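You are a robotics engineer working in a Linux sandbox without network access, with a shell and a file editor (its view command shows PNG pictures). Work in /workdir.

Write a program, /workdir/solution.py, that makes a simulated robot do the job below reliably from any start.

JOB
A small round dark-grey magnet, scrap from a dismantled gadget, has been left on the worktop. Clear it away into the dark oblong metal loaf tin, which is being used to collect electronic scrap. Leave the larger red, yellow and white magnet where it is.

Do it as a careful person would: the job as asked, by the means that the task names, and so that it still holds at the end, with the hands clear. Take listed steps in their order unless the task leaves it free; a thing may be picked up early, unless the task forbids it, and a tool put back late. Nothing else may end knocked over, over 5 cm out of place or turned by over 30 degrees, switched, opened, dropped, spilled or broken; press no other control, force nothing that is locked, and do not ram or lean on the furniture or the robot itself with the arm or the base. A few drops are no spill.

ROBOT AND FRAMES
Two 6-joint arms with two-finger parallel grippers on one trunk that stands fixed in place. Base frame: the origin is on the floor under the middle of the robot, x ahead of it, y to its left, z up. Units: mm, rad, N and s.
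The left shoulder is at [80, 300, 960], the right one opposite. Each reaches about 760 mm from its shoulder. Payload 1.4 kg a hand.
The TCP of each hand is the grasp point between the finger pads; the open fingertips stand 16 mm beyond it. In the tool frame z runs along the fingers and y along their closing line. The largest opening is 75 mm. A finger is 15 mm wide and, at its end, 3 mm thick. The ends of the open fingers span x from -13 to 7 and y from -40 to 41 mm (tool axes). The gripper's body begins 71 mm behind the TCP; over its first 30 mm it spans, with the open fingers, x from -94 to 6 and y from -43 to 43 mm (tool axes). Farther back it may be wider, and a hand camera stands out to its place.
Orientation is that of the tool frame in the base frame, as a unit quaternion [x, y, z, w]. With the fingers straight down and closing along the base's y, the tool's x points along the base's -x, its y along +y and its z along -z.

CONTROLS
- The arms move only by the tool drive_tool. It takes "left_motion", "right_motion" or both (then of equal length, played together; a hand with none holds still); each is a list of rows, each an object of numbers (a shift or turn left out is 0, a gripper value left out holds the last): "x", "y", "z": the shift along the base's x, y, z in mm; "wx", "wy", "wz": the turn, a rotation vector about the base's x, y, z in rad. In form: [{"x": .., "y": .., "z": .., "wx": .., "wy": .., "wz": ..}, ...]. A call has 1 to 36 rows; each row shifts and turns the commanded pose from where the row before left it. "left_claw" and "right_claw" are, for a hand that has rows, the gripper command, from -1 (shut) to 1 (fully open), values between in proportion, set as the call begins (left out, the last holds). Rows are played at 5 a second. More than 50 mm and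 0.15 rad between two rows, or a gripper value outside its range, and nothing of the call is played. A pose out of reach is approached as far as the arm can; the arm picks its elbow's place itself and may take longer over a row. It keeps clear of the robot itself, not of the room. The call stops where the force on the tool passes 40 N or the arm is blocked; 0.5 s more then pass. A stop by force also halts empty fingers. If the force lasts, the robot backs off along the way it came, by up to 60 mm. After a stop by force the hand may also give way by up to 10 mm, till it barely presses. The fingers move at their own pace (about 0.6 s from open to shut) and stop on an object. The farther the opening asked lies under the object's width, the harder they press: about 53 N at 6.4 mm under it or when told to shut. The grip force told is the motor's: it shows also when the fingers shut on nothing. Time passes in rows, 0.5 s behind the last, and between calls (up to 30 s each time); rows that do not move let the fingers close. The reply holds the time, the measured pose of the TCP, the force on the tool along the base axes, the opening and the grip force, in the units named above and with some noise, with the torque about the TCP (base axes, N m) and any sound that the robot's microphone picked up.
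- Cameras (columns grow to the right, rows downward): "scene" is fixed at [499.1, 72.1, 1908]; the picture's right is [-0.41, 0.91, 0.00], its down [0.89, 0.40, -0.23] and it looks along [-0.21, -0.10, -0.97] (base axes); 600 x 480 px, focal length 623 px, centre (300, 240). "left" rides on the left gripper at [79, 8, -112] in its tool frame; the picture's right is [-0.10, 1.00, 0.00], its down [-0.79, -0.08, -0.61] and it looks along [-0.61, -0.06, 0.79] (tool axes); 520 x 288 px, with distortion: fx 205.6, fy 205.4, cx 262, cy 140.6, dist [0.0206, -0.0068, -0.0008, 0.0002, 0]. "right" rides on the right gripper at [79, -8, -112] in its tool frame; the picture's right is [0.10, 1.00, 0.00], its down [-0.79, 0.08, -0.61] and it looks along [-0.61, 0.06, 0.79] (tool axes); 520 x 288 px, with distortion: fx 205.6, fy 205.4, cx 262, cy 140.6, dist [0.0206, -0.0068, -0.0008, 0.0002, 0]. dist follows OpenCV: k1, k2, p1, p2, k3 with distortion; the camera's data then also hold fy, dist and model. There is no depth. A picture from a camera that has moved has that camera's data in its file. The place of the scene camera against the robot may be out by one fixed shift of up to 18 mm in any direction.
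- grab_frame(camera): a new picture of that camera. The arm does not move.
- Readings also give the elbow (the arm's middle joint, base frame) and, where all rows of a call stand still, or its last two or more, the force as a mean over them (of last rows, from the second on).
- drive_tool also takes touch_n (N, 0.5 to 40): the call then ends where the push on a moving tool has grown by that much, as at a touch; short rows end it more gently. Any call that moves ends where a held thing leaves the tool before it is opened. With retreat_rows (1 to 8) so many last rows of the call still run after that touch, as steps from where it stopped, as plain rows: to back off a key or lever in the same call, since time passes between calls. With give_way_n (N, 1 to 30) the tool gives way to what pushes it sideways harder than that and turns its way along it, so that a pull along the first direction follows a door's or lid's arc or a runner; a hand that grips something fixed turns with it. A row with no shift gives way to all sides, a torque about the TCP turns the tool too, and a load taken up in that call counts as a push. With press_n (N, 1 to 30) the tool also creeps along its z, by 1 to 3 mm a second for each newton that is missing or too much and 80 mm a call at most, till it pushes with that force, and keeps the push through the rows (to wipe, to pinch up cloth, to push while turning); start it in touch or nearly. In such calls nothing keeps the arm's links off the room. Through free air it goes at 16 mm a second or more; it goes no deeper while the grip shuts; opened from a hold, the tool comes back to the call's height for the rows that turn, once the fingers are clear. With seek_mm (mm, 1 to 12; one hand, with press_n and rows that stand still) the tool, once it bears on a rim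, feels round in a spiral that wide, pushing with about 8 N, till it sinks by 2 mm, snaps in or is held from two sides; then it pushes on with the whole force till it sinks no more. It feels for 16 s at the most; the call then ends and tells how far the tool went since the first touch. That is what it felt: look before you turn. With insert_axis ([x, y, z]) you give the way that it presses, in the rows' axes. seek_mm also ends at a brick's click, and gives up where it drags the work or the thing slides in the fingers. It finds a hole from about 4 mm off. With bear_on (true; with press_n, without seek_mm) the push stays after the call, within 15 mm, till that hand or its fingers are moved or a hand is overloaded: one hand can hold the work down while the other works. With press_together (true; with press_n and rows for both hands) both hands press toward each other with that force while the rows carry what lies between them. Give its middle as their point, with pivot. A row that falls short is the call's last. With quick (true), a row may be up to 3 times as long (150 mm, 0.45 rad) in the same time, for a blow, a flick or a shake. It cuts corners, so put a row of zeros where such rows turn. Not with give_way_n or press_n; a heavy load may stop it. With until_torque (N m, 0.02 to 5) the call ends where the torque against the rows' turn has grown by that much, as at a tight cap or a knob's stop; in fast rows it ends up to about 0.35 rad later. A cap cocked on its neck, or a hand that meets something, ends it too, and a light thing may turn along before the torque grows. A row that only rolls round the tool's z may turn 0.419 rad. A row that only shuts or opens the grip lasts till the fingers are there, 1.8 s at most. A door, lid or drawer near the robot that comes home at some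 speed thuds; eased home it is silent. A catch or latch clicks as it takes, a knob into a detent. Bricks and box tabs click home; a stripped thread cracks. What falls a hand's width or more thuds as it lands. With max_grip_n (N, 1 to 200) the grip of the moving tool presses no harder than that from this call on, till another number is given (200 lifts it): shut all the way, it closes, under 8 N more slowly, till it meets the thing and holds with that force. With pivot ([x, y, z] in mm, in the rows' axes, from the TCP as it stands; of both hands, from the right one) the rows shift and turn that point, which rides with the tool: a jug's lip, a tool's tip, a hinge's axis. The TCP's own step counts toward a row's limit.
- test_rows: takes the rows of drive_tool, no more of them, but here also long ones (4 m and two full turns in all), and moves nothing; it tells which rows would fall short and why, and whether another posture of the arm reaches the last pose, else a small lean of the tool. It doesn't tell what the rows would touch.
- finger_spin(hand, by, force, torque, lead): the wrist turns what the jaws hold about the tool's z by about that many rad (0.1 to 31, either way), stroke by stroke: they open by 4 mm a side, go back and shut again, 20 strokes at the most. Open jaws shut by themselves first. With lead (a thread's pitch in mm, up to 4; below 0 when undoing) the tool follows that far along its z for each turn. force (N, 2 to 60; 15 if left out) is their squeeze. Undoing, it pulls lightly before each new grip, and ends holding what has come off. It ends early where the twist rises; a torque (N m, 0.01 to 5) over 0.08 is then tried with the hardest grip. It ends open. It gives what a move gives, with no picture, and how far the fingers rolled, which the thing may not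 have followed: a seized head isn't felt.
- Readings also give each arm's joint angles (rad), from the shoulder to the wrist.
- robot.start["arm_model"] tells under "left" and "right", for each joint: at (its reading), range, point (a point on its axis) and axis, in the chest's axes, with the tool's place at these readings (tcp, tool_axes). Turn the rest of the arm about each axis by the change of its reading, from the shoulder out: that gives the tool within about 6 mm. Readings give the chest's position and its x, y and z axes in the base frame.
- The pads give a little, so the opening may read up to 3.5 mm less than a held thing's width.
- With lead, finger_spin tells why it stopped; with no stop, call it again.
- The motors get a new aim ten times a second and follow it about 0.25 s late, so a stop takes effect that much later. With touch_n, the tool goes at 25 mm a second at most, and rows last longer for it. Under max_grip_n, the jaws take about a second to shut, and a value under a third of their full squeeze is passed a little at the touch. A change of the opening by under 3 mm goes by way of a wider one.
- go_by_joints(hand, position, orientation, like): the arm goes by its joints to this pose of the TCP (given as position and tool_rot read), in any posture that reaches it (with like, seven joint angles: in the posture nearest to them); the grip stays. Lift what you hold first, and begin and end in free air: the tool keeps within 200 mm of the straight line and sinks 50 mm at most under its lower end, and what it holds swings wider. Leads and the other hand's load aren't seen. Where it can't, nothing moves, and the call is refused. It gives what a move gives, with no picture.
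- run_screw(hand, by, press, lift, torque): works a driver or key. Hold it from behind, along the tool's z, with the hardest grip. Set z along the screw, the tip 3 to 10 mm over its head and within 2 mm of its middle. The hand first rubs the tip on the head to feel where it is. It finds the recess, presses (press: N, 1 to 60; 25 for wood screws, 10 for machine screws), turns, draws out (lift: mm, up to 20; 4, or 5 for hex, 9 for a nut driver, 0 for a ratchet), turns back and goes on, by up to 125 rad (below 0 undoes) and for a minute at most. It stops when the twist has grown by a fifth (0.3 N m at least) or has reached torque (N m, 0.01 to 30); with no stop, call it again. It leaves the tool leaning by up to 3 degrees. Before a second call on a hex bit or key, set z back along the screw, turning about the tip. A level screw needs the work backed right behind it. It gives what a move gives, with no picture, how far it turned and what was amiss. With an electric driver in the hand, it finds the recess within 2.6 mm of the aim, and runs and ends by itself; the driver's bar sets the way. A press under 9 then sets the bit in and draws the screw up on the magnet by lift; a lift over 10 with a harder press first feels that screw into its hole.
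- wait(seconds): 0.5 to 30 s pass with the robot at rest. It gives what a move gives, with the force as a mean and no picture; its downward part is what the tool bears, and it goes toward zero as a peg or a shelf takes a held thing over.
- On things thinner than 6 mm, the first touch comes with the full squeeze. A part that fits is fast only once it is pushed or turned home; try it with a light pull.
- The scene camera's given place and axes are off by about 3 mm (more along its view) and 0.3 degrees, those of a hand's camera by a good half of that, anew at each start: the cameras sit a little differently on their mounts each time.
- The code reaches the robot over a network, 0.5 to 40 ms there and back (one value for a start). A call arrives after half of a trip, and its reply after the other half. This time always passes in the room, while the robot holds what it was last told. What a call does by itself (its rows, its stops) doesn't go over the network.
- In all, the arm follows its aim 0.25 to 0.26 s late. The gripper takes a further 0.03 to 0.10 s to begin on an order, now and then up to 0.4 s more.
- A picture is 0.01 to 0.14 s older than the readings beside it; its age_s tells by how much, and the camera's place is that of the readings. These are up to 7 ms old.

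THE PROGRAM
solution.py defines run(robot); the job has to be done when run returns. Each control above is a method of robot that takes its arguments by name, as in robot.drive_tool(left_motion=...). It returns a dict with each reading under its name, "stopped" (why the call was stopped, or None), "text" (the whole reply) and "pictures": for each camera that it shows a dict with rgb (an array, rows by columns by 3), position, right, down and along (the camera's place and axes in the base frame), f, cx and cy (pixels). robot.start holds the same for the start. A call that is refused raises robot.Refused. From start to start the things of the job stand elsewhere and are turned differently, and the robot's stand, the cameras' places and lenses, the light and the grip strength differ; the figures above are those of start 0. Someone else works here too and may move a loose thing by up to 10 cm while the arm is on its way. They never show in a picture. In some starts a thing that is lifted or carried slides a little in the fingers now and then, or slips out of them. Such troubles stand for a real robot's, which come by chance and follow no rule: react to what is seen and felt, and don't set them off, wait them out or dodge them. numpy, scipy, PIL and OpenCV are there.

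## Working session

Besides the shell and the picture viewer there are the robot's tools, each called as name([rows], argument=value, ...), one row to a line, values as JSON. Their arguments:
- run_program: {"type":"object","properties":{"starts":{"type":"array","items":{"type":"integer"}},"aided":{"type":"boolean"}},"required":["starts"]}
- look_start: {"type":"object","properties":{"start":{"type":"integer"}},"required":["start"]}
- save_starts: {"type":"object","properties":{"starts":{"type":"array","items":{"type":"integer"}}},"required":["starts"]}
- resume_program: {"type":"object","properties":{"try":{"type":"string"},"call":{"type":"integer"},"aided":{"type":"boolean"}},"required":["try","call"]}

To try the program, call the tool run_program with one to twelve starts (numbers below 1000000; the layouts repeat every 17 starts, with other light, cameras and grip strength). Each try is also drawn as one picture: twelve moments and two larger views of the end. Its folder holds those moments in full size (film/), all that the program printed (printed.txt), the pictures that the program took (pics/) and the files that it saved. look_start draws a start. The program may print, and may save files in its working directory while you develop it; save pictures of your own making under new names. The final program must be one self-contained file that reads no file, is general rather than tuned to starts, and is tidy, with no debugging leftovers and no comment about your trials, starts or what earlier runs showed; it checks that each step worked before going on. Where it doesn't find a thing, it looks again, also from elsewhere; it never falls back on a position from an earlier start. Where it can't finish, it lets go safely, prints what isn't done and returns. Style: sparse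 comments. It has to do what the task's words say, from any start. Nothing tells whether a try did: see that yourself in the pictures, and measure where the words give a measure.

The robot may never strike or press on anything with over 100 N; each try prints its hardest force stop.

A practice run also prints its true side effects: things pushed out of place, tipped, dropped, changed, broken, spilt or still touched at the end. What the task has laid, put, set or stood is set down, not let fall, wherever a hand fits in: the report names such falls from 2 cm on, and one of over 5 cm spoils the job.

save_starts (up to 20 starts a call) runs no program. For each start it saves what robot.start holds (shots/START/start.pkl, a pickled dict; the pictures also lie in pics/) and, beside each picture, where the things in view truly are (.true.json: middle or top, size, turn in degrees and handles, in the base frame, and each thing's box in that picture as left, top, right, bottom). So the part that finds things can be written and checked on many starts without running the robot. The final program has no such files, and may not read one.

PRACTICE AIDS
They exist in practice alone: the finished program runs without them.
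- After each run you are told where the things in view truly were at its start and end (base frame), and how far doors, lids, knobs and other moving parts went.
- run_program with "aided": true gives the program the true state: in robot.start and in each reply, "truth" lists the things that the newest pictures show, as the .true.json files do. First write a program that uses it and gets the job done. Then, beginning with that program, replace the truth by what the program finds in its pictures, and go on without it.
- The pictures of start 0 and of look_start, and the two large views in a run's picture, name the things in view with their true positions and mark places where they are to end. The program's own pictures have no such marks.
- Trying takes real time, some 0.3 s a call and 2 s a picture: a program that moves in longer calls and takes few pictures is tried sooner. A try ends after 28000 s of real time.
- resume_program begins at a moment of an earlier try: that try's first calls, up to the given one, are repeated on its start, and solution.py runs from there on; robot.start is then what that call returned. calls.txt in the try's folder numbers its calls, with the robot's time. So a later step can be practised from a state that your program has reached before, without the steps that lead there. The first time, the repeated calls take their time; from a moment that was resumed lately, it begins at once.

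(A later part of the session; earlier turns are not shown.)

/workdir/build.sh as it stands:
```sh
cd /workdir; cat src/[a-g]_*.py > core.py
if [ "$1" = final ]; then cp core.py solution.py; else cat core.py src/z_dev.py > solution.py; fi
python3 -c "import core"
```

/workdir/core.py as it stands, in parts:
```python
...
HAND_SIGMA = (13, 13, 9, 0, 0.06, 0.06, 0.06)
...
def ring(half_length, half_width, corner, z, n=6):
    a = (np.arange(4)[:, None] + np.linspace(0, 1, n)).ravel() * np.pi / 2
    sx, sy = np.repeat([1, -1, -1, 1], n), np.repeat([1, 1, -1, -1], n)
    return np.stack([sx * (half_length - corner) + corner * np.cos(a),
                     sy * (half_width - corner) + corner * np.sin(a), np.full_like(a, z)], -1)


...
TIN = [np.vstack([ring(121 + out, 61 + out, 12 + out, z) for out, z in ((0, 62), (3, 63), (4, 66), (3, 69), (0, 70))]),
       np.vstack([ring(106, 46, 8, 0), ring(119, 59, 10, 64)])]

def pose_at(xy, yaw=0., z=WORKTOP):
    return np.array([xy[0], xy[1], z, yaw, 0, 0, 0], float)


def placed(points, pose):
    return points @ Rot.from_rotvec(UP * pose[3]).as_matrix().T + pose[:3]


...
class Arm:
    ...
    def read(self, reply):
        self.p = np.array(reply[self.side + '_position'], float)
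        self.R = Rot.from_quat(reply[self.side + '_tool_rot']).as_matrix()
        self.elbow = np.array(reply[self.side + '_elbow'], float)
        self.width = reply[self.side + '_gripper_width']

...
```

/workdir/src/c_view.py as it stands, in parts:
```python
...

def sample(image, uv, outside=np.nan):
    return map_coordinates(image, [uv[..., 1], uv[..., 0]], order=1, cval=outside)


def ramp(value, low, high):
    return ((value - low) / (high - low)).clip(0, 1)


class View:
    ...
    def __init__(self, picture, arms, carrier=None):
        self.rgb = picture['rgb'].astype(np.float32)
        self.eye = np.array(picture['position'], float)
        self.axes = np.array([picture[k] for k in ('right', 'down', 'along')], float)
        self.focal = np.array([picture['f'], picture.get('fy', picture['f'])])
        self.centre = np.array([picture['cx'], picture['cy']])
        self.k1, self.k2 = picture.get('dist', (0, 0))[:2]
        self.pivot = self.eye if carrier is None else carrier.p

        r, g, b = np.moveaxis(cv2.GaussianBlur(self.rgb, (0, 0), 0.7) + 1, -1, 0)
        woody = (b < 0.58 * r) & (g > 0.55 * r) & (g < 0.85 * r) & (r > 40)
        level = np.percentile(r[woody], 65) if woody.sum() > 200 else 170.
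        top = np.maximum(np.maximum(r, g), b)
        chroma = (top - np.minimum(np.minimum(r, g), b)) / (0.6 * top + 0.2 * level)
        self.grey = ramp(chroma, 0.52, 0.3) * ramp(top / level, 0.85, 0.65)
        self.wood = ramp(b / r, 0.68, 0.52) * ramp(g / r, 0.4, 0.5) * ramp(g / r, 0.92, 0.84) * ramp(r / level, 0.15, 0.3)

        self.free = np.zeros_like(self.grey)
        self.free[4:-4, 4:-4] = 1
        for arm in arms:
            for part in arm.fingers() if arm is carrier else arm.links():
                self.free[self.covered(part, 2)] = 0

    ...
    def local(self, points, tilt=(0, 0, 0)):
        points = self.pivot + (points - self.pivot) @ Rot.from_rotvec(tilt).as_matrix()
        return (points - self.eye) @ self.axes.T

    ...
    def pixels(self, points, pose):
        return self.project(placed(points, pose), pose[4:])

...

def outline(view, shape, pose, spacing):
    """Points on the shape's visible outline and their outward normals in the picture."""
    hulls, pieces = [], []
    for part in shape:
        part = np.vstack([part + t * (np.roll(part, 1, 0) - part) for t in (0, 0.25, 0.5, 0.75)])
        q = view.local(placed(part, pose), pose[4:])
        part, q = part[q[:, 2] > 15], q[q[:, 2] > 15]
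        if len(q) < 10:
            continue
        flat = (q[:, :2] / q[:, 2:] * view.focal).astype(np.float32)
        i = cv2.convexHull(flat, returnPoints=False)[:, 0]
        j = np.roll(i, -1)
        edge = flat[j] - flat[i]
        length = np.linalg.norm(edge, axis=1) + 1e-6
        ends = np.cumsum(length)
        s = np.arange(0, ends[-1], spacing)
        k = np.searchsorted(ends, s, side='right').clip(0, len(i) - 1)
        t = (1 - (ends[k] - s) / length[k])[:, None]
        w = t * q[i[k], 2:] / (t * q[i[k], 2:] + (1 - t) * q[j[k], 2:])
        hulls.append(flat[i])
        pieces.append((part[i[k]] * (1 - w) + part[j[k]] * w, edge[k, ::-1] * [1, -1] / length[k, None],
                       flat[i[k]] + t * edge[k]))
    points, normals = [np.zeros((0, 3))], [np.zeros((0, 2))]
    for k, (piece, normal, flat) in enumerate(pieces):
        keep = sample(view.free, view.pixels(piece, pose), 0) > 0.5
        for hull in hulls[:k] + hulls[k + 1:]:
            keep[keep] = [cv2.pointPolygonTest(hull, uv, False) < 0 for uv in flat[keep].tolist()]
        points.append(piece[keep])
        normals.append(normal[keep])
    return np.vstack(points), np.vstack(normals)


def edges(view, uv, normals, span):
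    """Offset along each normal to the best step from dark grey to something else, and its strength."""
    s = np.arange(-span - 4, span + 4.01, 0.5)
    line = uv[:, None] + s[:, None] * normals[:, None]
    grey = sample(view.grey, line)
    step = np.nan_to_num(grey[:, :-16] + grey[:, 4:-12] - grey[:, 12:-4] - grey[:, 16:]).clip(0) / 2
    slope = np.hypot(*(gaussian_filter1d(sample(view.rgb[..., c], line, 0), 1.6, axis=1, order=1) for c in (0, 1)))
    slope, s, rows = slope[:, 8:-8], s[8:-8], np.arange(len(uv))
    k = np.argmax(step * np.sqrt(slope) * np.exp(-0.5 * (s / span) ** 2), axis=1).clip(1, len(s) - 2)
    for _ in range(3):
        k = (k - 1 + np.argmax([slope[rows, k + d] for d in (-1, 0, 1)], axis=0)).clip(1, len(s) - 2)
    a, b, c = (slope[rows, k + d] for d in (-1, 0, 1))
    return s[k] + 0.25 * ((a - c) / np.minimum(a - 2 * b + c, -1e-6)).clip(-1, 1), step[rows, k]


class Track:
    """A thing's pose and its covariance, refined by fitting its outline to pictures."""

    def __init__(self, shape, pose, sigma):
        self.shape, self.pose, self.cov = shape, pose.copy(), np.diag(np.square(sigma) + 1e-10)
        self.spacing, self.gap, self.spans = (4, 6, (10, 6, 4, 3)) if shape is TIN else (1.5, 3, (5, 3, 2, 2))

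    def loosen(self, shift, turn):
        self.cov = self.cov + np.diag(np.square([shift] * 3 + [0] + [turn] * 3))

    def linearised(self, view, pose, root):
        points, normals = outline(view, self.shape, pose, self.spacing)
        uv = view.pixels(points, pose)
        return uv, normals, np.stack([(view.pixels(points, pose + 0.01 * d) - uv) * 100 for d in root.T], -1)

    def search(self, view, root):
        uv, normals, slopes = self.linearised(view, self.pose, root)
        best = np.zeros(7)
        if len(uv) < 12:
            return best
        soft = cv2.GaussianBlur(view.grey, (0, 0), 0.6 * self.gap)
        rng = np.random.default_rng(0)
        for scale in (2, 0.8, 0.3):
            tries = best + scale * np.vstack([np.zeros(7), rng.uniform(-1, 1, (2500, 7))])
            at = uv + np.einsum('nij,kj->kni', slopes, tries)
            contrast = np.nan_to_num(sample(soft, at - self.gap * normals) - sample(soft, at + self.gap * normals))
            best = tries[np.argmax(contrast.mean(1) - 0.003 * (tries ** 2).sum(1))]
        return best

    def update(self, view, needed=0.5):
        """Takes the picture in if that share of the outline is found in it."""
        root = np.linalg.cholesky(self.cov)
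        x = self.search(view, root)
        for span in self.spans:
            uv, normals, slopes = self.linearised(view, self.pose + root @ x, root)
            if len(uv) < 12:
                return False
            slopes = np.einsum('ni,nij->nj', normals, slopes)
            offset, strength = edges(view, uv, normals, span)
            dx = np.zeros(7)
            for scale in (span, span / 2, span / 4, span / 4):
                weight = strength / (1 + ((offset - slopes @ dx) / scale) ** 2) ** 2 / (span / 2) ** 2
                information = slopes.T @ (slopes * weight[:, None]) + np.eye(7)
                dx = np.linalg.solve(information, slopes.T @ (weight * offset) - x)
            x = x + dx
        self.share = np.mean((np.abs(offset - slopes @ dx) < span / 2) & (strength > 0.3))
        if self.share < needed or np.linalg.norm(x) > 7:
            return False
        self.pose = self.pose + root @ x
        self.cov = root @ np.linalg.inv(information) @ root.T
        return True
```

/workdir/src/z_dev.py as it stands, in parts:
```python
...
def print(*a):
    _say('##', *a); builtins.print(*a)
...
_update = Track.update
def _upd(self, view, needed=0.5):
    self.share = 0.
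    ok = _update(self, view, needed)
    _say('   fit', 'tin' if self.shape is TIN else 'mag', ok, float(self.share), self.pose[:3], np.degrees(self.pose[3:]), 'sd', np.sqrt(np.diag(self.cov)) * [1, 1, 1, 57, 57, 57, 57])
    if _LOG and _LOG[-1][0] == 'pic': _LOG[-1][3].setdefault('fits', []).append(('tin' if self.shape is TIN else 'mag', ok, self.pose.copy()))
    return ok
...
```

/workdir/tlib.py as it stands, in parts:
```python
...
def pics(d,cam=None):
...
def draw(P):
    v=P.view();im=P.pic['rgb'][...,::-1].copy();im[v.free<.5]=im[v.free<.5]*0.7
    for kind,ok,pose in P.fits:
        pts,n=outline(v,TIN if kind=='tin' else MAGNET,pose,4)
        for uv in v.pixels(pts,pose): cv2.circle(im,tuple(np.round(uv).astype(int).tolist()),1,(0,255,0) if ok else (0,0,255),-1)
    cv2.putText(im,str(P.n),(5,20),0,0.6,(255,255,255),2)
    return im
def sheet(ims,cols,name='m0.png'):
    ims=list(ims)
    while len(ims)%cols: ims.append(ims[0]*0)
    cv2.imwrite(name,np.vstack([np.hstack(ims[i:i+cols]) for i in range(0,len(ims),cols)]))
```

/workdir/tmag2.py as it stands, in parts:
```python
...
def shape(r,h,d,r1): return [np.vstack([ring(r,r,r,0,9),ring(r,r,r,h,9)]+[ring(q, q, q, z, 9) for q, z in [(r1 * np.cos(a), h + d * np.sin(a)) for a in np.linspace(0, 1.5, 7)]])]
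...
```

View /workdir/m0.png

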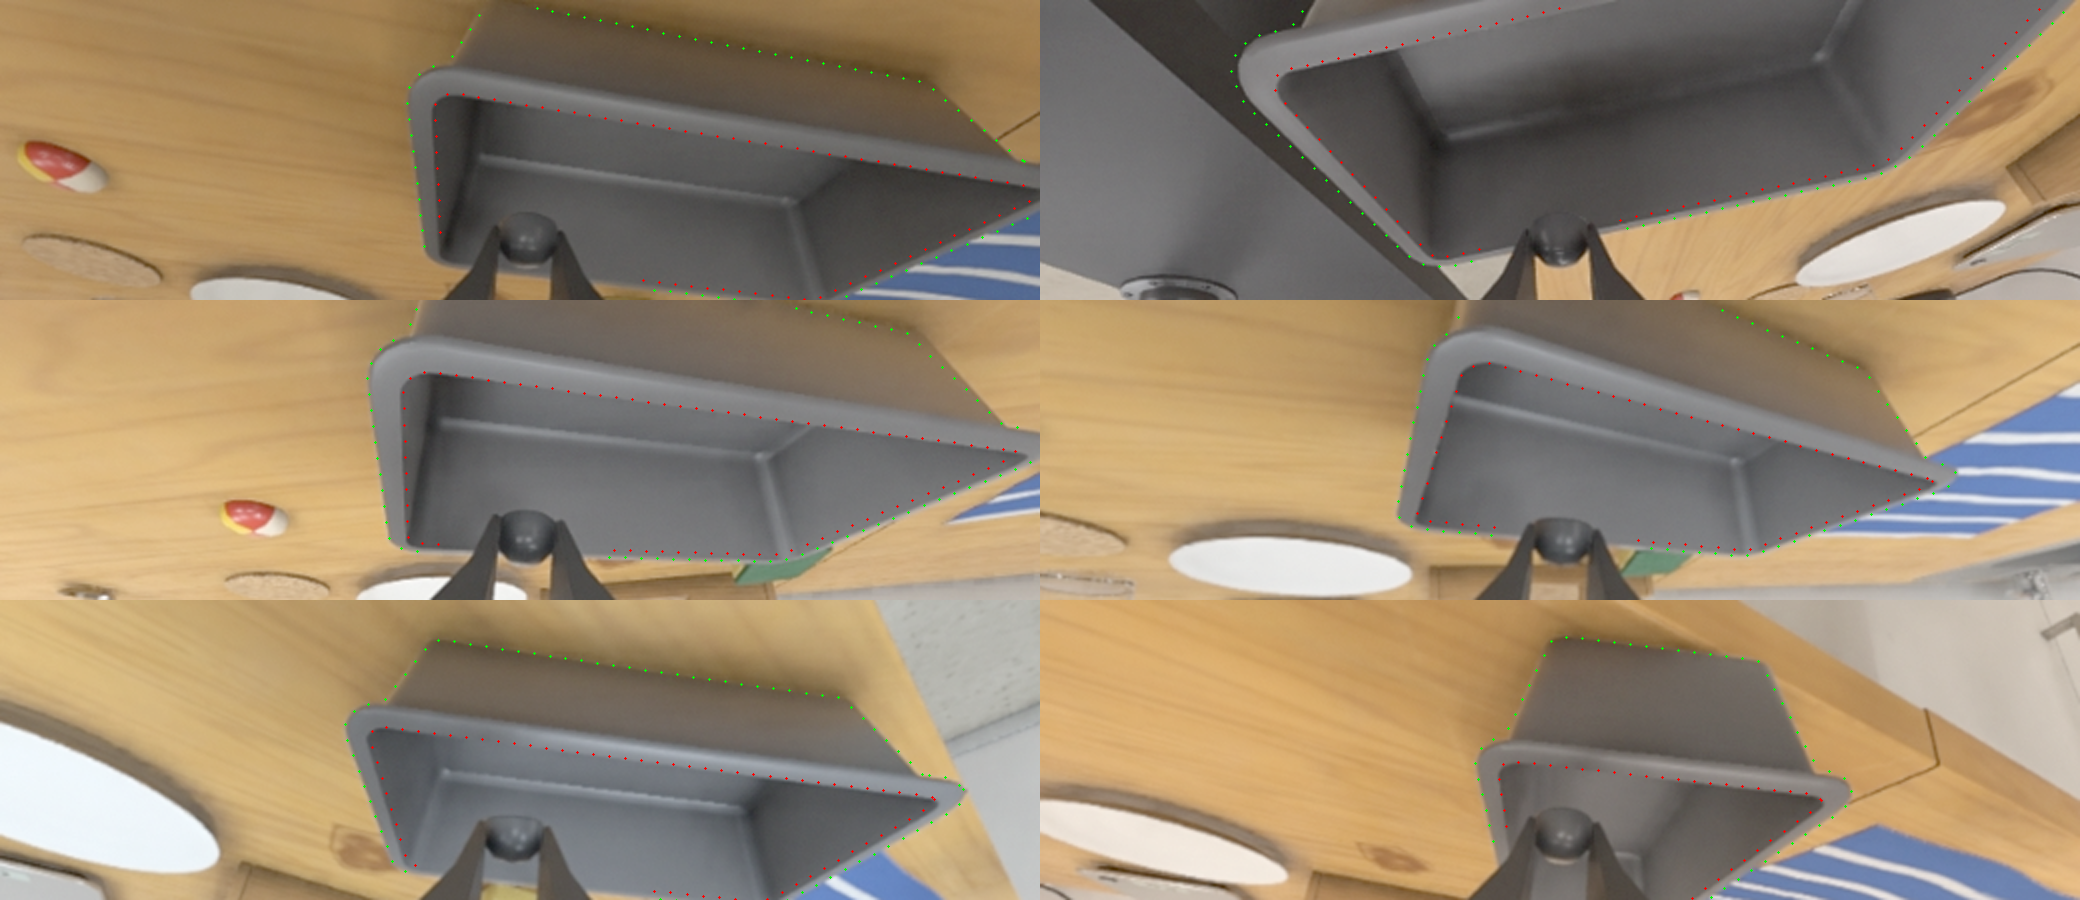

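```bash
cd /workdir && cp core.py core_old.py && python3 - <<'EOF'
def sub(p,a,b):
    s=open(p).read();assert s.count(a)==1,(p,a,s.count(a));open(p,'w').write(s.replace(a,b))
sub('src/b_shapes.py',"ring(119, 59, 10, 64)])]","ring(118, 58, 10, 64)]),\n       ring(116, 56.5, 7, 69.5)]")
f='src/c_view.py'
sub(f,'''        for hull in hulls[:k] + hulls[k + 1:]:
            keep[keep] = [cv2.pointPolygonTest(hull, uv, False) < 0 for uv in flat[keep].tolist()]
''','''        if len(hulls) > 1:
            depth = np.array([cv2.pointPolygonTest(hulls[k == 0], uv, True) for uv in flat.tolist()])
            keep &= depth > 6 if k == 2 else depth < 0
''')
sub(f,'''    """Points on the shape's visible outline and their outward normals in the picture."""''','''    """Points on the visible edges and their outward normals in the picture. The tin's parts are rim, body and mouth."""''')
sub(f,'''        if len(q) < 10:
            continue
''','''        if len(q) < 10:
            break
''')
s=open(f).read()
a=s.index('def edges(');b=s.index('class Track')
s=s[:a]+'''def edges(view, uv, normals, span):
    """Offset along each normal to the best edge, and its strength. Steps from dark grey to something else count most."""
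    s = np.arange(-span - 4, span + 4.01, 0.5)
    line = uv[:, None] + s[:, None] * normals[:, None]
    grey = sample(view.grey, line)
    inner, outer = (grey[:, :-16] + grey[:, 4:-12]) / 2, (grey[:, 12:-4] + grey[:, 16:]) / 2
    red, green = (sample(view.rgb[..., c], line, 0) for c in (0, 1))
    slope = np.hypot(*(gaussian_filter1d(c, 1.6, axis=1, order=1) for c in (red, green)))[:, 8:-8]
    contrast = ramp(slope / (gaussian_filter1d(green, 3, axis=1)[:, 8:-8] + 10), 0.01, 0.05)
    strength = np.nan_to_num(np.maximum(inner - outer, 0.5 * contrast * (0.6 + 0.4 * inner)))
    s, rows = s[8:-8], np.arange(len(uv))
    k = np.argmax(strength * np.sqrt(slope) * np.exp(-0.5 * (s / span) ** 2), axis=1).clip(1, len(s) - 2)
    for _ in range(3):
        k = (k - 1 + np.argmax([slope[rows, k + d] for d in (-1, 0, 1)], axis=0)).clip(1, len(s) - 2)
    a, b, c = (slope[rows, k + d] for d in (-1, 0, 1))
    return s[k] + 0.25 * ((a - c) / np.minimum(a - 2 * b + c, -1e-6)).clip(-1, 1), strength[rows, k]


'''+s[b:]
a=s.index('    def search(');b=s.index('    def update')
s=s[:a]+'''    def search(self, view, root):
        """A coarse match by sampling, in units of the uncertainty."""
        uv, normals, slopes = self.linearised(view, self.pose, root)
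        best = np.zeros(7)
        if len(uv) < 12:
            return best
        soft = cv2.GaussianBlur(view.grey, (0, 0), 0.6 * self.gap)
        down, across = np.gradient(cv2.GaussianBlur(np.log(view.rgb[..., 1] + 10), (0, 0), 0.35 * self.gap))
        rng = np.random.default_rng(0)
        for spread, count in ((1.2, 3000), (0.6, 1000), (0.3, 600), (0.15, 600), (0.07, 400)):
            tries = best + spread * np.vstack([np.zeros(7), rng.normal(size=(count, 7))])
            at = uv + (tries @ slopes.reshape(-1, 7).T).reshape(len(tries), -1, 2)
            step = nearest(soft, at - self.gap * normals) - nearest(soft, at + self.gap * normals)
            edge = np.abs(nearest(across, at) * normals[:, 0] + nearest(down, at) * normals[:, 1])
            match = np.nan_to_num(step + 0.4 * ramp(edge, 0, 0.06)).mean(1)
            best = tries[np.argmax(match - 0.003 * (tries ** 2).sum(1))]
        return best

'''+s[b:]
s=s.replace('''def ramp(''','''def nearest(image, uv):
    return cv2.remap(image, uv.astype(np.float32), None, cv2.INTER_LINEAR, borderValue=np.nan)


def ramp(''')
s=s.replace("(strength > 0.3))","(strength > 0.2))")
open(f,'w').write(s)
EOF
sh build.sh; cat > ttin2.py <<'EOF'
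from tlib import *
import core_old,time,sys
ims=[]
for d in sorted(glob.glob('runs/00[567]_*')):
    tin=None;last=None
    for P in pics(d):
        if P.cam=='scene':
            for k,ok,pose in P.fits:
                if k=='tin' and ok: tin=pose
        elif P.fits and P.fits[0][0]=='tin':
            v=P.view();t0=time.time();T=Track(TIN,pose_at(tin,tin[3]),HAND_SIGMA);ok=T.update(v,0.);t1=time.time()-t0
            if last is None or P.n-last>4: print('\n'+d[5:],end=' ')
            last=P.n
            print('| %.2f'%T.share,(T.pose-tin)[:3].round().astype(int),np.degrees(T.pose[4:]),end=' ')
            P.fits=[('tin',T.share>.5,T.pose)]
            if T.share<0.6: ims.append(draw(P))
print(t1)
if ims: sheet(ims[:20],4)
EOF
python3 ttin2.py
```

```text
005_start13 | 0.87 [ 3  2 -1] [-1.4 -0.5 -2. ] | 0.85 [ 2  0 -1] [-0.9 -0.1 -1.9] | 0.72 [ 0  6 -2] [ 0.   0.4 -2.2] | 0.72 [ 3 -1 -2] [-1.7  0.5 -2.7] 
005_start14 | 0.84 [ 6 -2 -3] [ 2.  -1.5 -3.3] | 0.80 [ 5 -3 -4] [ 2.  -1.3 -2.5] | 0.81 [ 5 -3 -4] [ 2.1 -1.5 -2.3] | 0.78 [ 4 -2 -3] [ 2.1 -1.4 -1.9] 
005_start7 | 0.89 [11  6 -3] [-1.1  0.   0.9] | 0.85 [10  6 -3] [-0.9 -0.3  1. ] | 0.83 [12  6 -2] [-1.2 -0.3  1.8] | 0.78 [12  7 -3] [-0.9 -0.4  1.1] 
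006_start0 | 0.79 [3 7 2] [-4.2 -1.7 -1.1] | 0.73 [5 6 3] [-4.1 -2.  -0.7] | 0.63 [21  6  3] [-4.1 -2.2 -0.6] | 0.77 [3 9 4] [-3.5 -2.3 -0.1] 
006_start1 | 0.95 [1 4 6] [-5.3 -1.1  1. ] | 0.77 [0 4 7] [-4.8 -1.3  0.8] | 0.76 [2 4 7] [-4.7 -1.8  1.2] | 0.67 [2 5 8] [-4.5 -2.1  1.3] 
006_start10 | 0.68 [ 7 -6 -1] [-0.2  0.8  2.9] | 0.92 [ 7 -5 -1] [0.2 0.6 3.7] | 0.80 [ 5  2 -3] [1.1 1.3 3.2] | 0.88 [ 7 -4 -3] [-0.1  0.2  4.4] 
006_start15 | 0.90 [-2 22 12] [-5.3  3.2  1.4] | 0.48 [20 -1  9] [-8.9  1.6 -2.9] | 0.52 [14  9 12] [-7.4  1.2 -0.5] | 0.55 [12  2  5] [-5.   7.  -0.2] 
006_start16 | 0.91 [  9 -14  -2] [-0.6 -1.9 -1.1] | 0.86 [ 10 -15  -2] [-0.6 -2.2 -0.9] | 0.82 [ 11 -14  -2] [ 0.  -2.2 -0.6] | 0.86 [ 10 -12  -2] [-0.2 -2.4 -1. ] 
006_start2 | 0.87 [ 3 -3  2] [-2.6 -0.2  2.7] | 0.76 [ 2 -3  3] [-2.2 -1.   3.2] | 0.77 [ 2 -3  3] [-2.4 -1.1  3. ] | 0.78 [ 0 -3  3] [-2.2 -1.3  3.4] 
006_start3 | 0.82 [-4  8  4] [-3.7  0.7 -0. ] | 0.82 [-2  6  5] [-3.4  0.8  0.3] | 0.78 [-2  6  5] [-3.4  0.9  0.3] | 0.75 [-4  8  5] [-3.3  0.8  0.4] 
006_start4 | 0.91 [20 10 -1] [-3.7  1.2 -2.2] | 0.85 [20  8 -2] [-3.9  0.6 -2.5] | 0.84 [19  9 -1] [-3.6  0.4 -2.3] | 0.79 [19  7 -1] [-3.9  0.6 -2.7] 
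006_start5 | 0.87 [ 5 -7 -2] [ 0.4 -1.2  1.3] | 0.77 [ 7 -6 -6] [ 1.7 -1.6  1.2] | 0.76 [ 9 -6 -6] [ 1.3 -1.7  0.9] | 0.81 [ 9 -5 -6] [ 1.2 -1.6  0.6] 
006_start6 | 0.76 [ 5 -4  5] [-3.3 -1.2  1.2] | 0.75 [0 9 4] [-0.9 -0.3  1.6] | 0.80 [-2  9  1] [-2.2 -0.2  2.7] | 0.78 [0 7 4] [-2.4 -0.5  1.8] 
006_start8 | 0.72 [ -1 -11  -2] [-3.1 -2.   1.8] | 0.54 [-3  5 -2] [-0.8 -1.2  1.8] | 0.63 [-4  7 -2] [ 0.1 -1.   1.3] | 0.88 [-2  1  1] [-1.  -1.9  1.7] 
006_start9 | 0.90 [ 8  4 -4] [ 0.8 -0.4  1.6] | 0.79 [ 8  3 -4] [ 0.8 -0.8  2.1] | 0.85 [ 8  3 -5] [ 0.7 -0.8  2. ] | 0.67 [ 9  4 -4] [ 0.8 -0.8  1.3] 
007_start0 | 0.79 [4 7 1] [-4.3 -1.7 -1.2] | 0.72 [5 6 3] [-4.  -2.2 -0.7] 
007_start0 | 0.86 [ 6  6 -2] [-4.8 -1.9 -1.6] | 0.73 [5 6 3] [-4.1 -2.  -0.7] 
007_start0 | 0.80 [4 8 1] [-4.3 -1.7 -1.3] 
007_start0 | 0.83 [ 5  6 -1] [-4.6 -1.9 -1.4] | 0.76 [4 6 3] [-3.9 -2.1 -0.6] | 0.79 [3 8 4] [-3.6 -2.4 -0.3] | 0.77 [3 8 4] [-3.6 -2.3 -0.2] 
007_start15 | 0.89 [7 3 2] [ 0.2  0.9 -1. ] | 0.90 [6 4 2] [ 0.1  0.6 -0.8] | 0.80 [6 6 2] [ 0.5  0.2 -0.4] | 0.80 [7 1 0] [ 0.2  0.8 -0.7] 
007_start6 | 0.80 [ 5 -3  4] [-4.1 -1.3  1.4] | 0.82 [0 9 5] [-2.  -0.8  1.5] | 0.52 [-5 13  3] [ 0.5  2.3 -1.3] | 0.62 [-2  8  0] [-5.4 -0.7  4.4] 0.18827199935913086
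```

```bash
cd /workdir && cat > ttin3.py <<'EOF'
from tlib import *
import sys
ims=[]
for d in sys.argv[1:]:
    tin=None;T=None
    for P in pics('runs/'+d):
        if P.cam=='scene':
            for k,ok,pose in P.fits:
                if k=='tin' and ok: tin=pose;T=None
        elif P.fits and P.fits[0][0]=='tin':
            v=P.view()
            if T is None: T=Track(TIN,pose_at(tin,tin[3]),HAND_SIGMA);print('\n'+d,end=' ')
            else: T.loosen(1.5,0.015)
            ok=T.update(v)
            print('| %.2f'%T.share,(T.pose-tin)[:3].round().astype(int),np.degrees(T.pose[4:]),np.sqrt(np.diag(T.cov))[:3].max().round(1),end=' ')
            P.fits=[('tin',ok,T.pose)];ims.append(draw(P)[:200])
sheet(ims,4)
EOF
python3 ttin3.py 006_start6 006_start8 007_start6 006_start15 006_start10 006_start5
```

```text
006_start6 | 0.76 [ 5 -4  5] [-3.3 -1.2  1.2] 2.3 | 0.72 [ 5 -4  6] [-3.9 -2.   0.9] 1.7 | 0.67 [ 4 -3  6] [-3.5 -1.5  1.3] 1.3 | 0.73 [ 4 -3  5] [-3.2 -1.   1.6] 1.5 
006_start8 | 0.72 [ -1 -11  -2] [-3.1 -2.   1.8] 1.7 | 0.87 [ -2 -10  -1] [-3.4 -1.6  2.3] 1.1 | 0.76 [-2 -9  0] [-3.2 -1.6  2.2] 0.9 | 0.74 [-3 -9  1] [-2.6 -1.9  1.9] 1.1 
007_start6 | 0.80 [ 5 -3  4] [-4.1 -1.3  1.4] 2.1 | 0.82 [ 2 -1  4] [-5.4 -1.3  2.1] 1.4 | 0.74 [ 2 -1  4] [-4.4 -0.7  2.2] 1.3 | 0.76 [1 0 5] [-3.7 -1.1  1.5] 1.4 
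006_start15 | 0.90 [-2 22 12] [-5.3  3.2  1.4] 1.1 | 0.88 [-1 20 14] [-5.1  3.3  1.6] 0.9 | 0.89 [-1 20 14] [-5.1  3.3  1.5] 0.7 | 0.78 [ 0 20 14] [-5.   3.7  1.6] 0.6 
006_start10 | 0.68 [ 7 -6 -1] [-0.2  0.8  2.9] 1.5 | 0.92 [ 7 -5 -1] [0.2 0.7 3.7] 0.9 | 0.89 [ 8 -4 -2] [-0.4  0.5  3.8] 1.0 | 0.88 [ 8 -4 -3] [-0.2  0.3  4.3] 0.9 
006_start5 | 0.87 [ 5 -7 -2] [ 0.4 -1.2  1.3] 1.1 | 0.76 [ 7 -6 -6] [ 1.3 -1.4  1. ] 0.9 | 0.77 [ 9 -6 -6] [ 1.3 -1.6  0.9] 0.5 | 0.81 [ 9 -5 -6] [ 1.3 -1.6  0.7] 0.3 
```

View /workdir/m0.png

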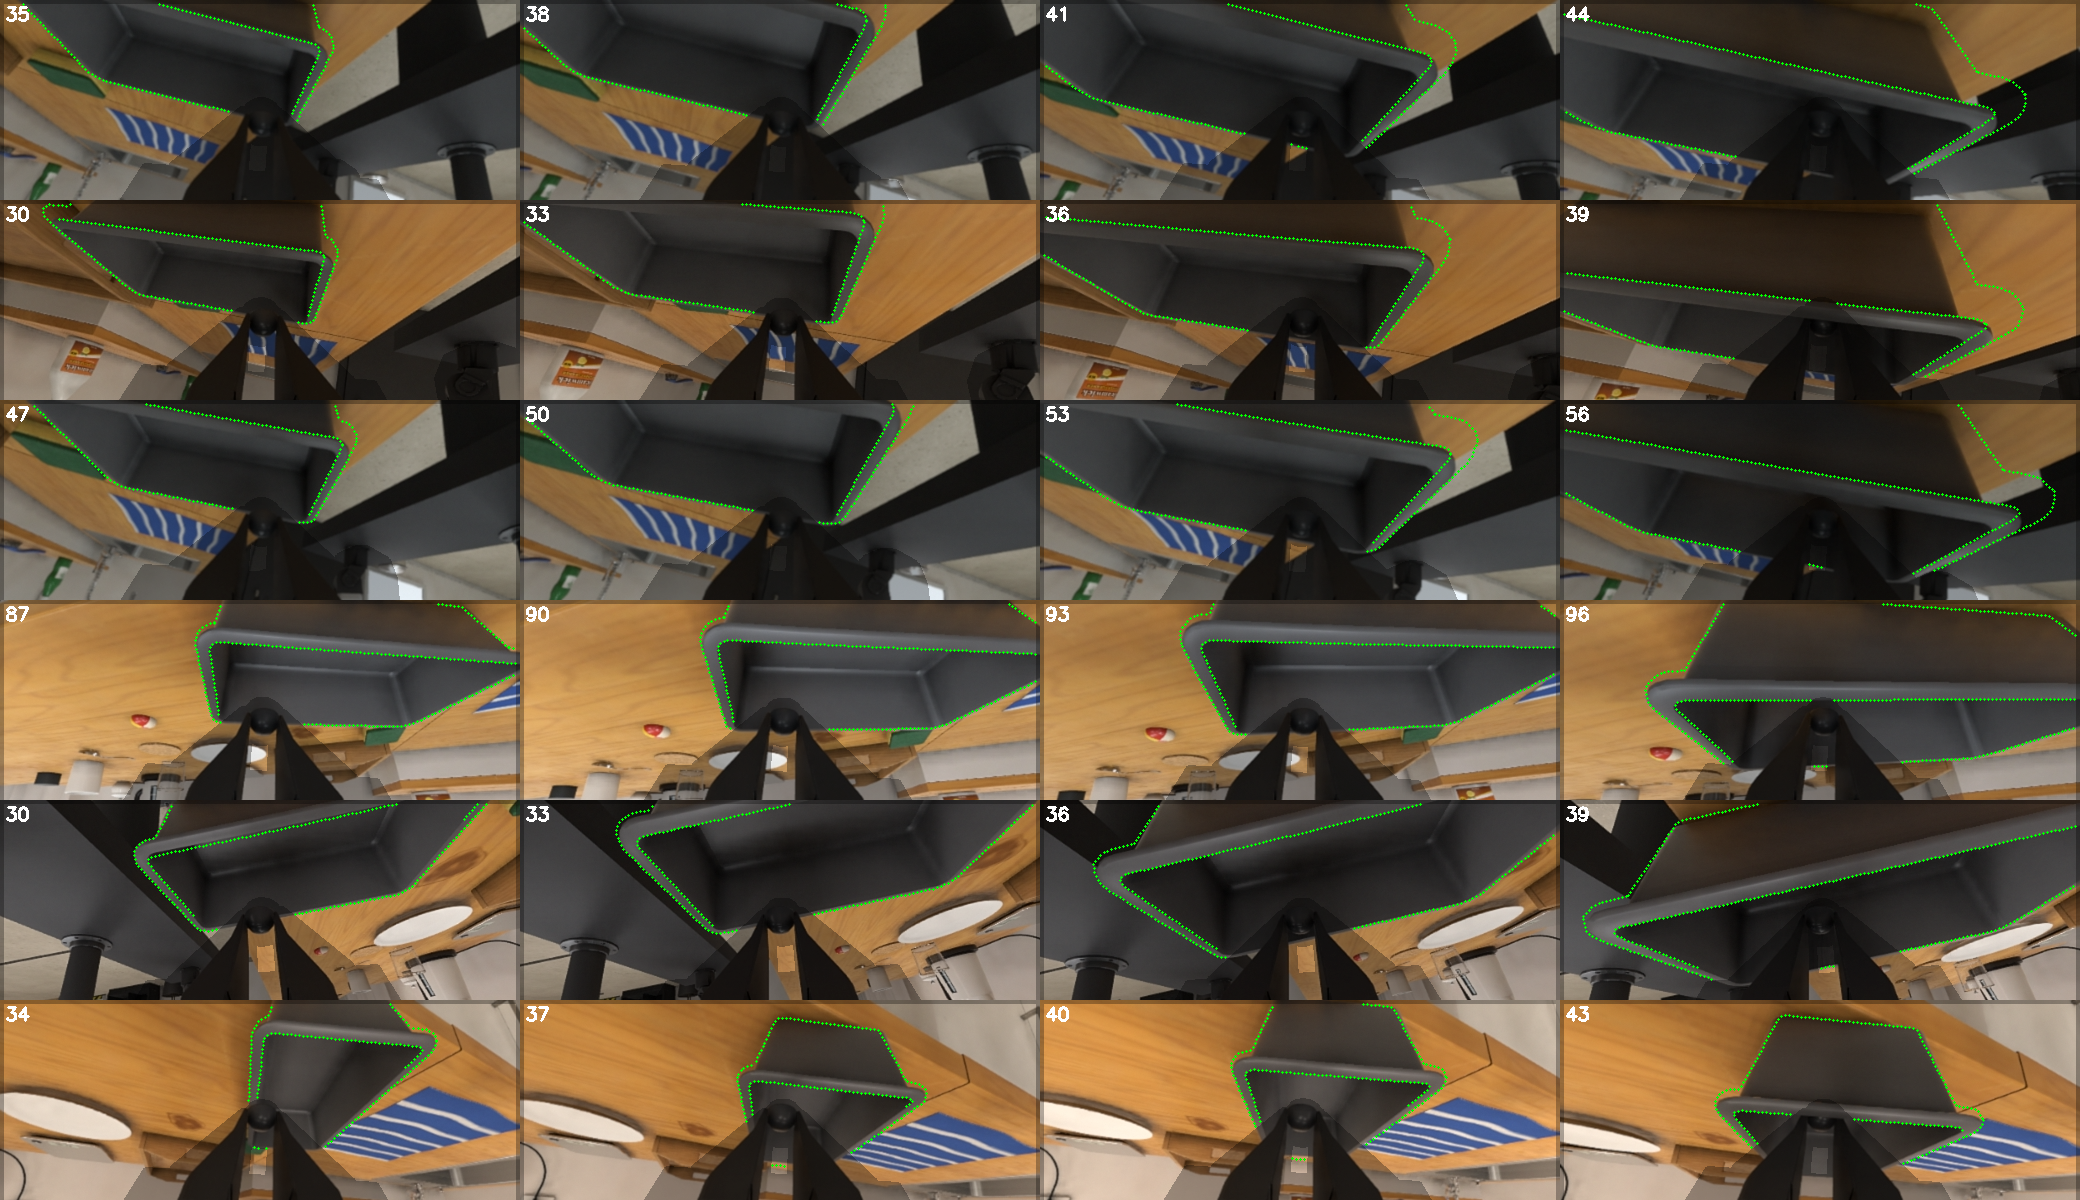

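```bash
cd /workdir && python3 - <<'EOF'
f='src/c_view.py'
s=open(f).read()
a=s.index('def outline(')
s=s[:a]+'''def silhouette(view, part, pose, spacing):
    """A convex part's outline in the undistorted picture: its corners, and evenly spaced points with their normals."""
    part = np.vstack([part + t * (np.roll(part, 1, 0) - part) for t in (0, 0.25, 0.5, 0.75)])
    q = view.local(placed(part, pose), pose[4:])
    part, q = part[q[:, 2] > 15], q[q[:, 2] > 15]
    if len(q) < 10:
        return None
    flat = (q[:, :2] / q[:, 2:] * view.focal).astype(np.float32)
    i = cv2.convexHull(flat, returnPoints=False)[:, 0]
    j = np.roll(i, -1)
    edge = flat[j] - flat[i]
    length = np.linalg.norm(edge, axis=1) + 1e-6
    ends = np.cumsum(length)
    s = np.arange(0, ends[-1], spacing)
    k = np.searchsorted(ends, s, side='right').clip(0, len(i) - 1)
    t = (1 - (ends[k] - s) / length[k])[:, None]
    w = t * q[i[k], 2:] / (t * q[i[k], 2:] + (1 - t) * q[j[k], 2:])
    points = part[i[k]] * (1 - w) + part[j[k]] * w
    return SimpleNamespace(hull=flat[i], flat=flat[i[k]] + t * edge[k], points=points,
                           normals=edge[k, ::-1] * [1, -1] / length[k, None], sense=np.zeros(len(k)),
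                           keep=sample(view.free, view.pixels(points, pose), 0) > 0.5)


def outline(view, shape, pose, spacing):
    """Visible edge points, their outward normals, and whether it gets lighter (1) or darker (-1) that way.

    A sense of 0 marks the outer outline, where anything may lie behind.
    """
    parts = [silhouette(view, part, pose, spacing) for part in shape]
    if None in parts:
        return np.zeros((0, 3)), np.zeros((0, 2)), np.zeros(0)
    if shape is TIN:
        def depth(part, within):
            return np.array([cv2.pointPolygonTest(within.hull, uv, True) for uv in part.flat.tolist()])

        rim, body, mouth = parts
        rim.sense[depth(rim, body) > 3] = -1
        body.keep &= depth(body, rim) < 0
        mouth.keep &= depth(mouth, rim) > 6
        mouth.sense[:] = 1
    return (np.concatenate([getattr(part, name)[part.keep] for part in parts]) for name in ('points', 'normals', 'sense'))


def edges(view, uv, normals, sense, span):
    """Offset along each normal to the best edge, and its strength."""
    s = np.arange(-span - 4, span + 4.01, 0.5)
    line = uv[:, None] + s[:, None] * normals[:, None]
    grey = sample(view.grey, line)
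    inner, outer = (grey[:, :-16] + grey[:, 4:-12]) / 2, (grey[:, 12:-4] + grey[:, 16:]) / 2
    colour = sample(view.rgb, line, 0)
    red, green, blue = np.moveaxis(gaussian_filter1d(colour, 1.6, axis=1, order=1)[:, 8:-8], -1, 0)
    sense = sense[:, None]
    slope = np.where(sense, 1.4 * (sense * blue).clip(0), np.hypot(red, green))
    contrast = ramp(slope / (gaussian_filter1d(colour[..., 1], 3, axis=1)[:, 8:-8] + 10), 0.01, 0.05)
    strength = np.nan_to_num(np.where(sense, 0.7 * contrast, np.maximum(inner - outer, contrast * (0.3 + 0.2 * inner))))
    s, rows = s[8:-8], np.arange(len(uv))
    k = np.argmax(strength * np.sqrt(slope) * np.exp(-0.5 * (s / span) ** 2), axis=1).clip(1, len(s) - 2)
    for _ in range(3):
        k = (k - 1 + np.argmax([slope[rows, k + d] for d in (-1, 0, 1)], axis=0)).clip(1, len(s) - 2)
    a, b, c = (slope[rows, k + d] for d in (-1, 0, 1))
    return s[k] + 0.25 * ((a - c) / np.minimum(a - 2 * b + c, -1e-6)).clip(-1, 1), strength[rows, k]


class Track:
    """A thing's pose and its covariance, refined by fitting its edges to pictures."""

    def __init__(self, shape, pose, sigma):
        self.shape, self.pose, self.cov = shape, pose.copy(), np.diag(np.square(sigma) + 1e-10)
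        self.spacing, self.gap, self.spans = (4, 6, (8, 5, 4, 3)) if shape is TIN else (1.5, 3, (5, 3, 2, 2))

    def loosen(self, shift, turn):
        self.cov = self.cov + np.diag(np.square([shift] * 3 + [0] + [turn] * 3))

    def linearised(self, view, root, x):
        """The edges at x, a step from the pose in units of its uncertainty, and how they move with x."""
        pose = self.pose + root @ x
        points, normals, sense = outline(view, self.shape, pose, self.spacing)
        uv = view.pixels(points, pose)
        return uv, normals, sense, np.stack([(view.pixels(points, pose + 0.01 * d) - uv) * 100 for d in root.T], -1)

    def search(self, view, root):
        """A coarse match by sampling."""
        soft = cv2.GaussianBlur(view.grey, (0, 0), 0.6 * self.gap)
        down, across = np.gradient(cv2.GaussianBlur(np.log(view.rgb[..., 2] + 10), (0, 0), 0.35 * self.gap))
        rng = np.random.default_rng(0)
        x = np.zeros(7)
        for spread, count in ((1.2, 4000), (0.7, 1500), (0.4, 1500), (0.2, 800), (0.1, 500), (0.05, 500)):
            uv, normals, sense, slopes = self.linearised(view, root, x)
            if len(uv) < 12:
                break
            steps = spread * np.vstack([np.zeros(7), rng.normal(size=(count, 7))])
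            at = uv + (steps @ slopes.reshape(-1, 7).T).reshape(len(steps), -1, 2)
            darker = sample(soft, at - self.gap * normals) - sample(soft, at + self.gap * normals)
            rise = (sample(across, at) * normals[:, 0] + sample(down, at) * normals[:, 1]) / 0.06
            match = np.where(sense, 0.7 * (sense * rise).clip(-0.5, 1), darker + 0.4 * np.abs(rise).clip(0, 1))
            x = x + steps[np.argmax(np.nan_to_num(match).mean(1) - 0.003 * ((x + steps) ** 2).sum(1))]
        return x

    def update(self, view, needed=0.55):
        """Takes the picture in if that share of the edges is found in it."""
        root = np.linalg.cholesky(self.cov)
        x = self.search(view, root)
        for span in self.spans:
            uv, normals, sense, slopes = self.linearised(view, root, x)
            if len(uv) < 12:
                return False
            slopes = np.einsum('ni,nij->nj', normals, slopes)
            offset, strength = edges(view, uv, normals, sense, span)
            dx = np.zeros(7)
            for scale in (span, span / 2, span / 4, span / 4):
                weight = strength / (1 + ((offset - slopes @ dx) / scale) ** 2) ** 2 / (span / 2) ** 2
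                information = slopes.T @ (slopes * weight[:, None]) + np.eye(7)
                dx = np.linalg.solve(information, slopes.T @ (weight * offset) - x)
            x = x + dx
        self.share = np.mean((np.abs(offset - slopes @ dx) < span / 2) & (strength > 0.2))
        if self.share < needed or np.linalg.norm(x) > 7:
            return False
        self.pose = self.pose + root @ x
        self.cov = root @ np.linalg.inv(information) @ root.T
        return True


'''
a=s.index('def sample(');b=s.index('def ramp(')
s=s[:a]+'''def sample(image, uv, outside=np.nan):
    """The image at these pixels."""
    rows = uv.reshape(-1, uv.shape[-2], 2).astype(np.float32)
    return cv2.remap(image, rows, None, cv2.INTER_LINEAR, borderValue=[outside] * 4).reshape(uv.shape[:-1] + image.shape[2:])


'''+s[b:]
s=s.replace("        self.grey = ramp(chroma, 0.52, 0.3) * ramp(top / level, 0.85, 0.65)","        self.grey = (ramp(chroma, 0.52, 0.3) * ramp(top / level, 0.85, 0.65)).astype(np.float32)")
open(f,'w').write(s)
EOF
sed -i 's/pts,n=outline/pts,n,_=outline/' tlib.py; sed -i 's/def _upd(self, view, needed=0.5)/def _upd(self, view, *a)/; s/_update(self, view, needed)/_update(self, view, *a)/' src/z_dev.py; sh build.sh; python3 ttin2.py; python3 ttin3.py 006_start6 006_start8 007_start6 006_start15 006_start10 006_start5
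```

```text
005_start13 | 0.71 [3 1 0] [-1.6 -0.6 -2.7] | 0.76 [ 0 -1 -2] [-0.5  0.3 -2.2] | 0.61 [ 1 -1 -1] [-0.8  0.  -2.5] | 0.53 [ 3 -8 -4] [-0.8 -0.  -1.9] 
005_start14 | 0.81 [ 6 -1  0] [ 2.2 -2.6 -2.8] | 0.64 [ 8 -4 -3] [ 1.9 -2.4 -2.6] | 0.69 [ 6 -3 -2] [ 2.2 -2.8 -2.1] | 0.44 [ 27 -11 -10] [ 1.5  0.9 -3.6] 
005_start7 | 0.82 [12  5  2] [-1.  -2.2  0.6] | 0.59 [15  8 -5] [-0.7  0.1  2.2] | 0.66 [17  9 -5] [-0.1 -0.6  2. ] | 0.60 [12  6 -2] [-0.5 -2.2  1.1] 
006_start0 | 0.63 [4 7 1] [-4.3 -1.7 -1.2] | 0.54 [8 6 3] [-4.3 -2.9 -1.1] | 0.72 [ 22  -1 -16] [-4.2  3.7 -0.6] | 0.73 [ 25  -7 -12] [-5.3  2.1 -1.8] 
006_start1 | 0.61 [1 5 8] [-4.4 -1.3  1.1] | 0.67 [2 6 8] [-3.6 -2.2  1.4] | 0.74 [2 6 7] [-3.1 -2.3  1.8] | 0.77 [2 6 8] [-3.  -2.6  1.5] 
006_start10 | 0.79 [ 7 -4 -1] [0.3 0.7 3.4] | 0.89 [ 7 -5 -1] [0.2 0.7 3.6] | 0.59 [ 5 -6 -4] [-0.3  1.5  2.1] | 0.66 [-17 -23 -15] [4.3 1.  3.3] 
006_start15 | 0.63 [ 1 20 12] [-5.5  3.1  0.3] | 0.66 [ 3 17 12] [-5.6  3.7  1.1] | 0.66 [ 3 16 11] [-5.7  4.   0.9] | 0.64 [16 -3  1] [-5.3  6.2 -0.1] 
006_start16 | 0.70 [  9 -14  -2] [-0.5 -1.8 -1.1] | 0.65 [ 10 -14   0] [ 0.1 -2.5 -1. ] | 0.62 [ 11 -13  -1] [ 0.4 -2.7 -1.1] | 0.68 [ 11 -11  -1] [ 0.7 -4.  -0.9] 
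006_start2 | 0.70 [ 6 -4  5] [-2.8 -1.9  2.5] | 0.57 [ 5 -4  3] [-2.4 -1.5  2.6] | 0.57 [ 5 -3  3] [-2.5 -1.6  2.4] | 0.53 [31 26 -8] [-3.9  0.2 -0.1] 
006_start3 | 0.63 [0 6 5] [-4.1 -0.3 -0.5] | 0.64 [-2  5  5] [-3.5  0.8  0.3] | 0.53 [1 5 4] [-3.5  1.  -0.9] | 0.43 [ 9 -2  0] [-3.8  3.5 -1.4] 
006_start4 | 0.72 [21 10  0] [-3.6  0.7 -2.5] | 0.67 [20  8 -2] [-3.9  0.5 -2.5] | 0.64 [19  8 -1] [-3.6  0.3 -2.5] | 0.61 [21  7 -1] [-4.  -1.6 -2.9] 
006_start5 | 0.60 [ 9 -5  1] [ 1.9 -2.2  0.1] | 0.64 [10 -4 -4] [ 2.5 -4.   0.7] | 0.64 [11 -4 -5] [ 2.8 -3.2  0.7] | 0.70 [10 -5 -5] [ 1.9 -4.3  0.2] 
006_start6 | 0.69 [-1  9  4] [-1.1  0.2  3. ] | 0.75 [-1  9  3] [-1.2 -0.2  1.8] | 0.69 [-3 10  2] [-1.4  0.2  2.2] | 0.69 [-23  19  -8] [-5.7 -1.2  2.2] 
006_start8 | 0.63 [-1  3  0] [ 0.  -2.1  2.2] | 0.74 [-1  2  0] [-0.7 -2.1  2.6] | 0.74 [-2  3  0] [-0.3 -1.8  1.8] | 0.59 [-19  27 -10] [-3.8 -1.3  3. ] 
006_start9 | 0.68 [11  3 -2] [ 0.6 -1.8  1.4] | 0.62 [12  2 -5] [ 0.4 -0.9  1.7] | 0.55 [14  0 -7] [0.8 1.9 1.3] | 0.47 [19 -6 -8] [0.2 1.1 0.3] 
007_start0 | 0.63 [4 7 0] [-4.4 -1.7 -1.3] | 0.61 [10  2 -8] [-5.5  6.2 -1.7] 
007_start0 | 0.67 [ 6  6 -2] [-4.8 -1.9 -1.7] | 0.65 [ 9  2 -9] [-5.8  6.5 -1.8] 
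007_start0 | 0.64 [5 7 0] [-4.5 -1.6 -1.6] 
007_start0 | 0.65 [ 5  6 -1] [-4.8 -1.9 -1.6] | 0.63 [10  2 -7] [-5.5  5.1 -1.7] | 0.46 [8 6 1] [-4.6 -1.8 -2.2] | 0.72 [ 26  -6 -13] [-5.2  2.2 -1.7] 
007_start15 | 0.71 [10  2  4] [-0.2 -0.8 -1.1] | 0.71 [6 4 2] [ 0.1  0.6 -0.8] | 0.60 [8 3 2] [-0.3 -0.5 -0.8] | 0.54 [ 15 -10 -11] [ 2.2 -4.2  3.4] 
007_start6 | 0.71 [-1 11  6] [-1.3 -0.3  2.7] | 0.73 [0 9 4] [-1.9 -0.6  1.5] | 0.62 [-5 12  1] [-3.1  0.3  3.4] | 0.63 [-15  22 -11] [ 4.3  0.5 -0.3] 0.5176467895507812

006_start6 | 0.69 [-1  9  4] [-1.1  0.2  3. ] 1.7 | 0.76 [-1  9  3] [-1.3 -0.2  2. ] 1.3 | 0.68 [-1  9  3] [-1.1 -0.1  1.8] 1.1 | 0.66 [-1  8  3] [-0.6  0.3  2.1] 0.8 
006_start8 | 0.63 [-1  3  0] [ 0.  -2.1  2.2] 1.4 | 0.75 [-1  2  0] [-0.5 -2.1  2.6] 0.9 | 0.73 [-2  3  0] [-0.3 -1.9  1.8] 0.7 | 0.68 [-2  1  1] [ 0.9 -1.8  1.7] 0.4 
007_start6 | 0.71 [-1 11  6] [-1.3 -0.3  2.7] 1.6 | 0.70 [-1 11  5] [-1.6 -0.5  1.8] 1.1 | 0.60 [-1 10  4] [-1.2  0.1  1.8] 1.2 | 0.66 [-1 10  5] [-0.7  0.1  1.7] 0.6 
006_start15 | 0.63 [ 1 20 12] [-5.5  3.1  0.3] 1.1 | 0.67 [ 3 18 13] [-5.5  3.2  1.2] 0.9 | 0.67 [ 2 18 13] [-5.6  3.2  1.2] 0.7 | 0.61 [ 2 18 13] [-5.8  2.4  1.3] 0.7 
006_start10 | 0.79 [ 7 -4 -1] [0.3 0.7 3.4] 1.3 | 0.90 [ 7 -5 -1] [0.3 0.7 3.6] 0.9 | 0.74 [ 8 -4 -2] [-0.4  0.5  3.8] 1.0 | 0.61 [ 7 -6 -3] [-1.2  0.7  3.8] 1.0 
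006_start5 | 0.60 [ 9 -5  1] [ 1.9 -2.2  0.1] 1.6 | 0.63 [ 9 -5 -3] [ 2.1 -3.8  0.4] 0.9 | 0.64 [10 -5 -4] [ 2.2 -3.7  0.9] 0.6 | 0.72 [10 -5 -5] [ 2.1 -4.2  0.6] 0.3 
```

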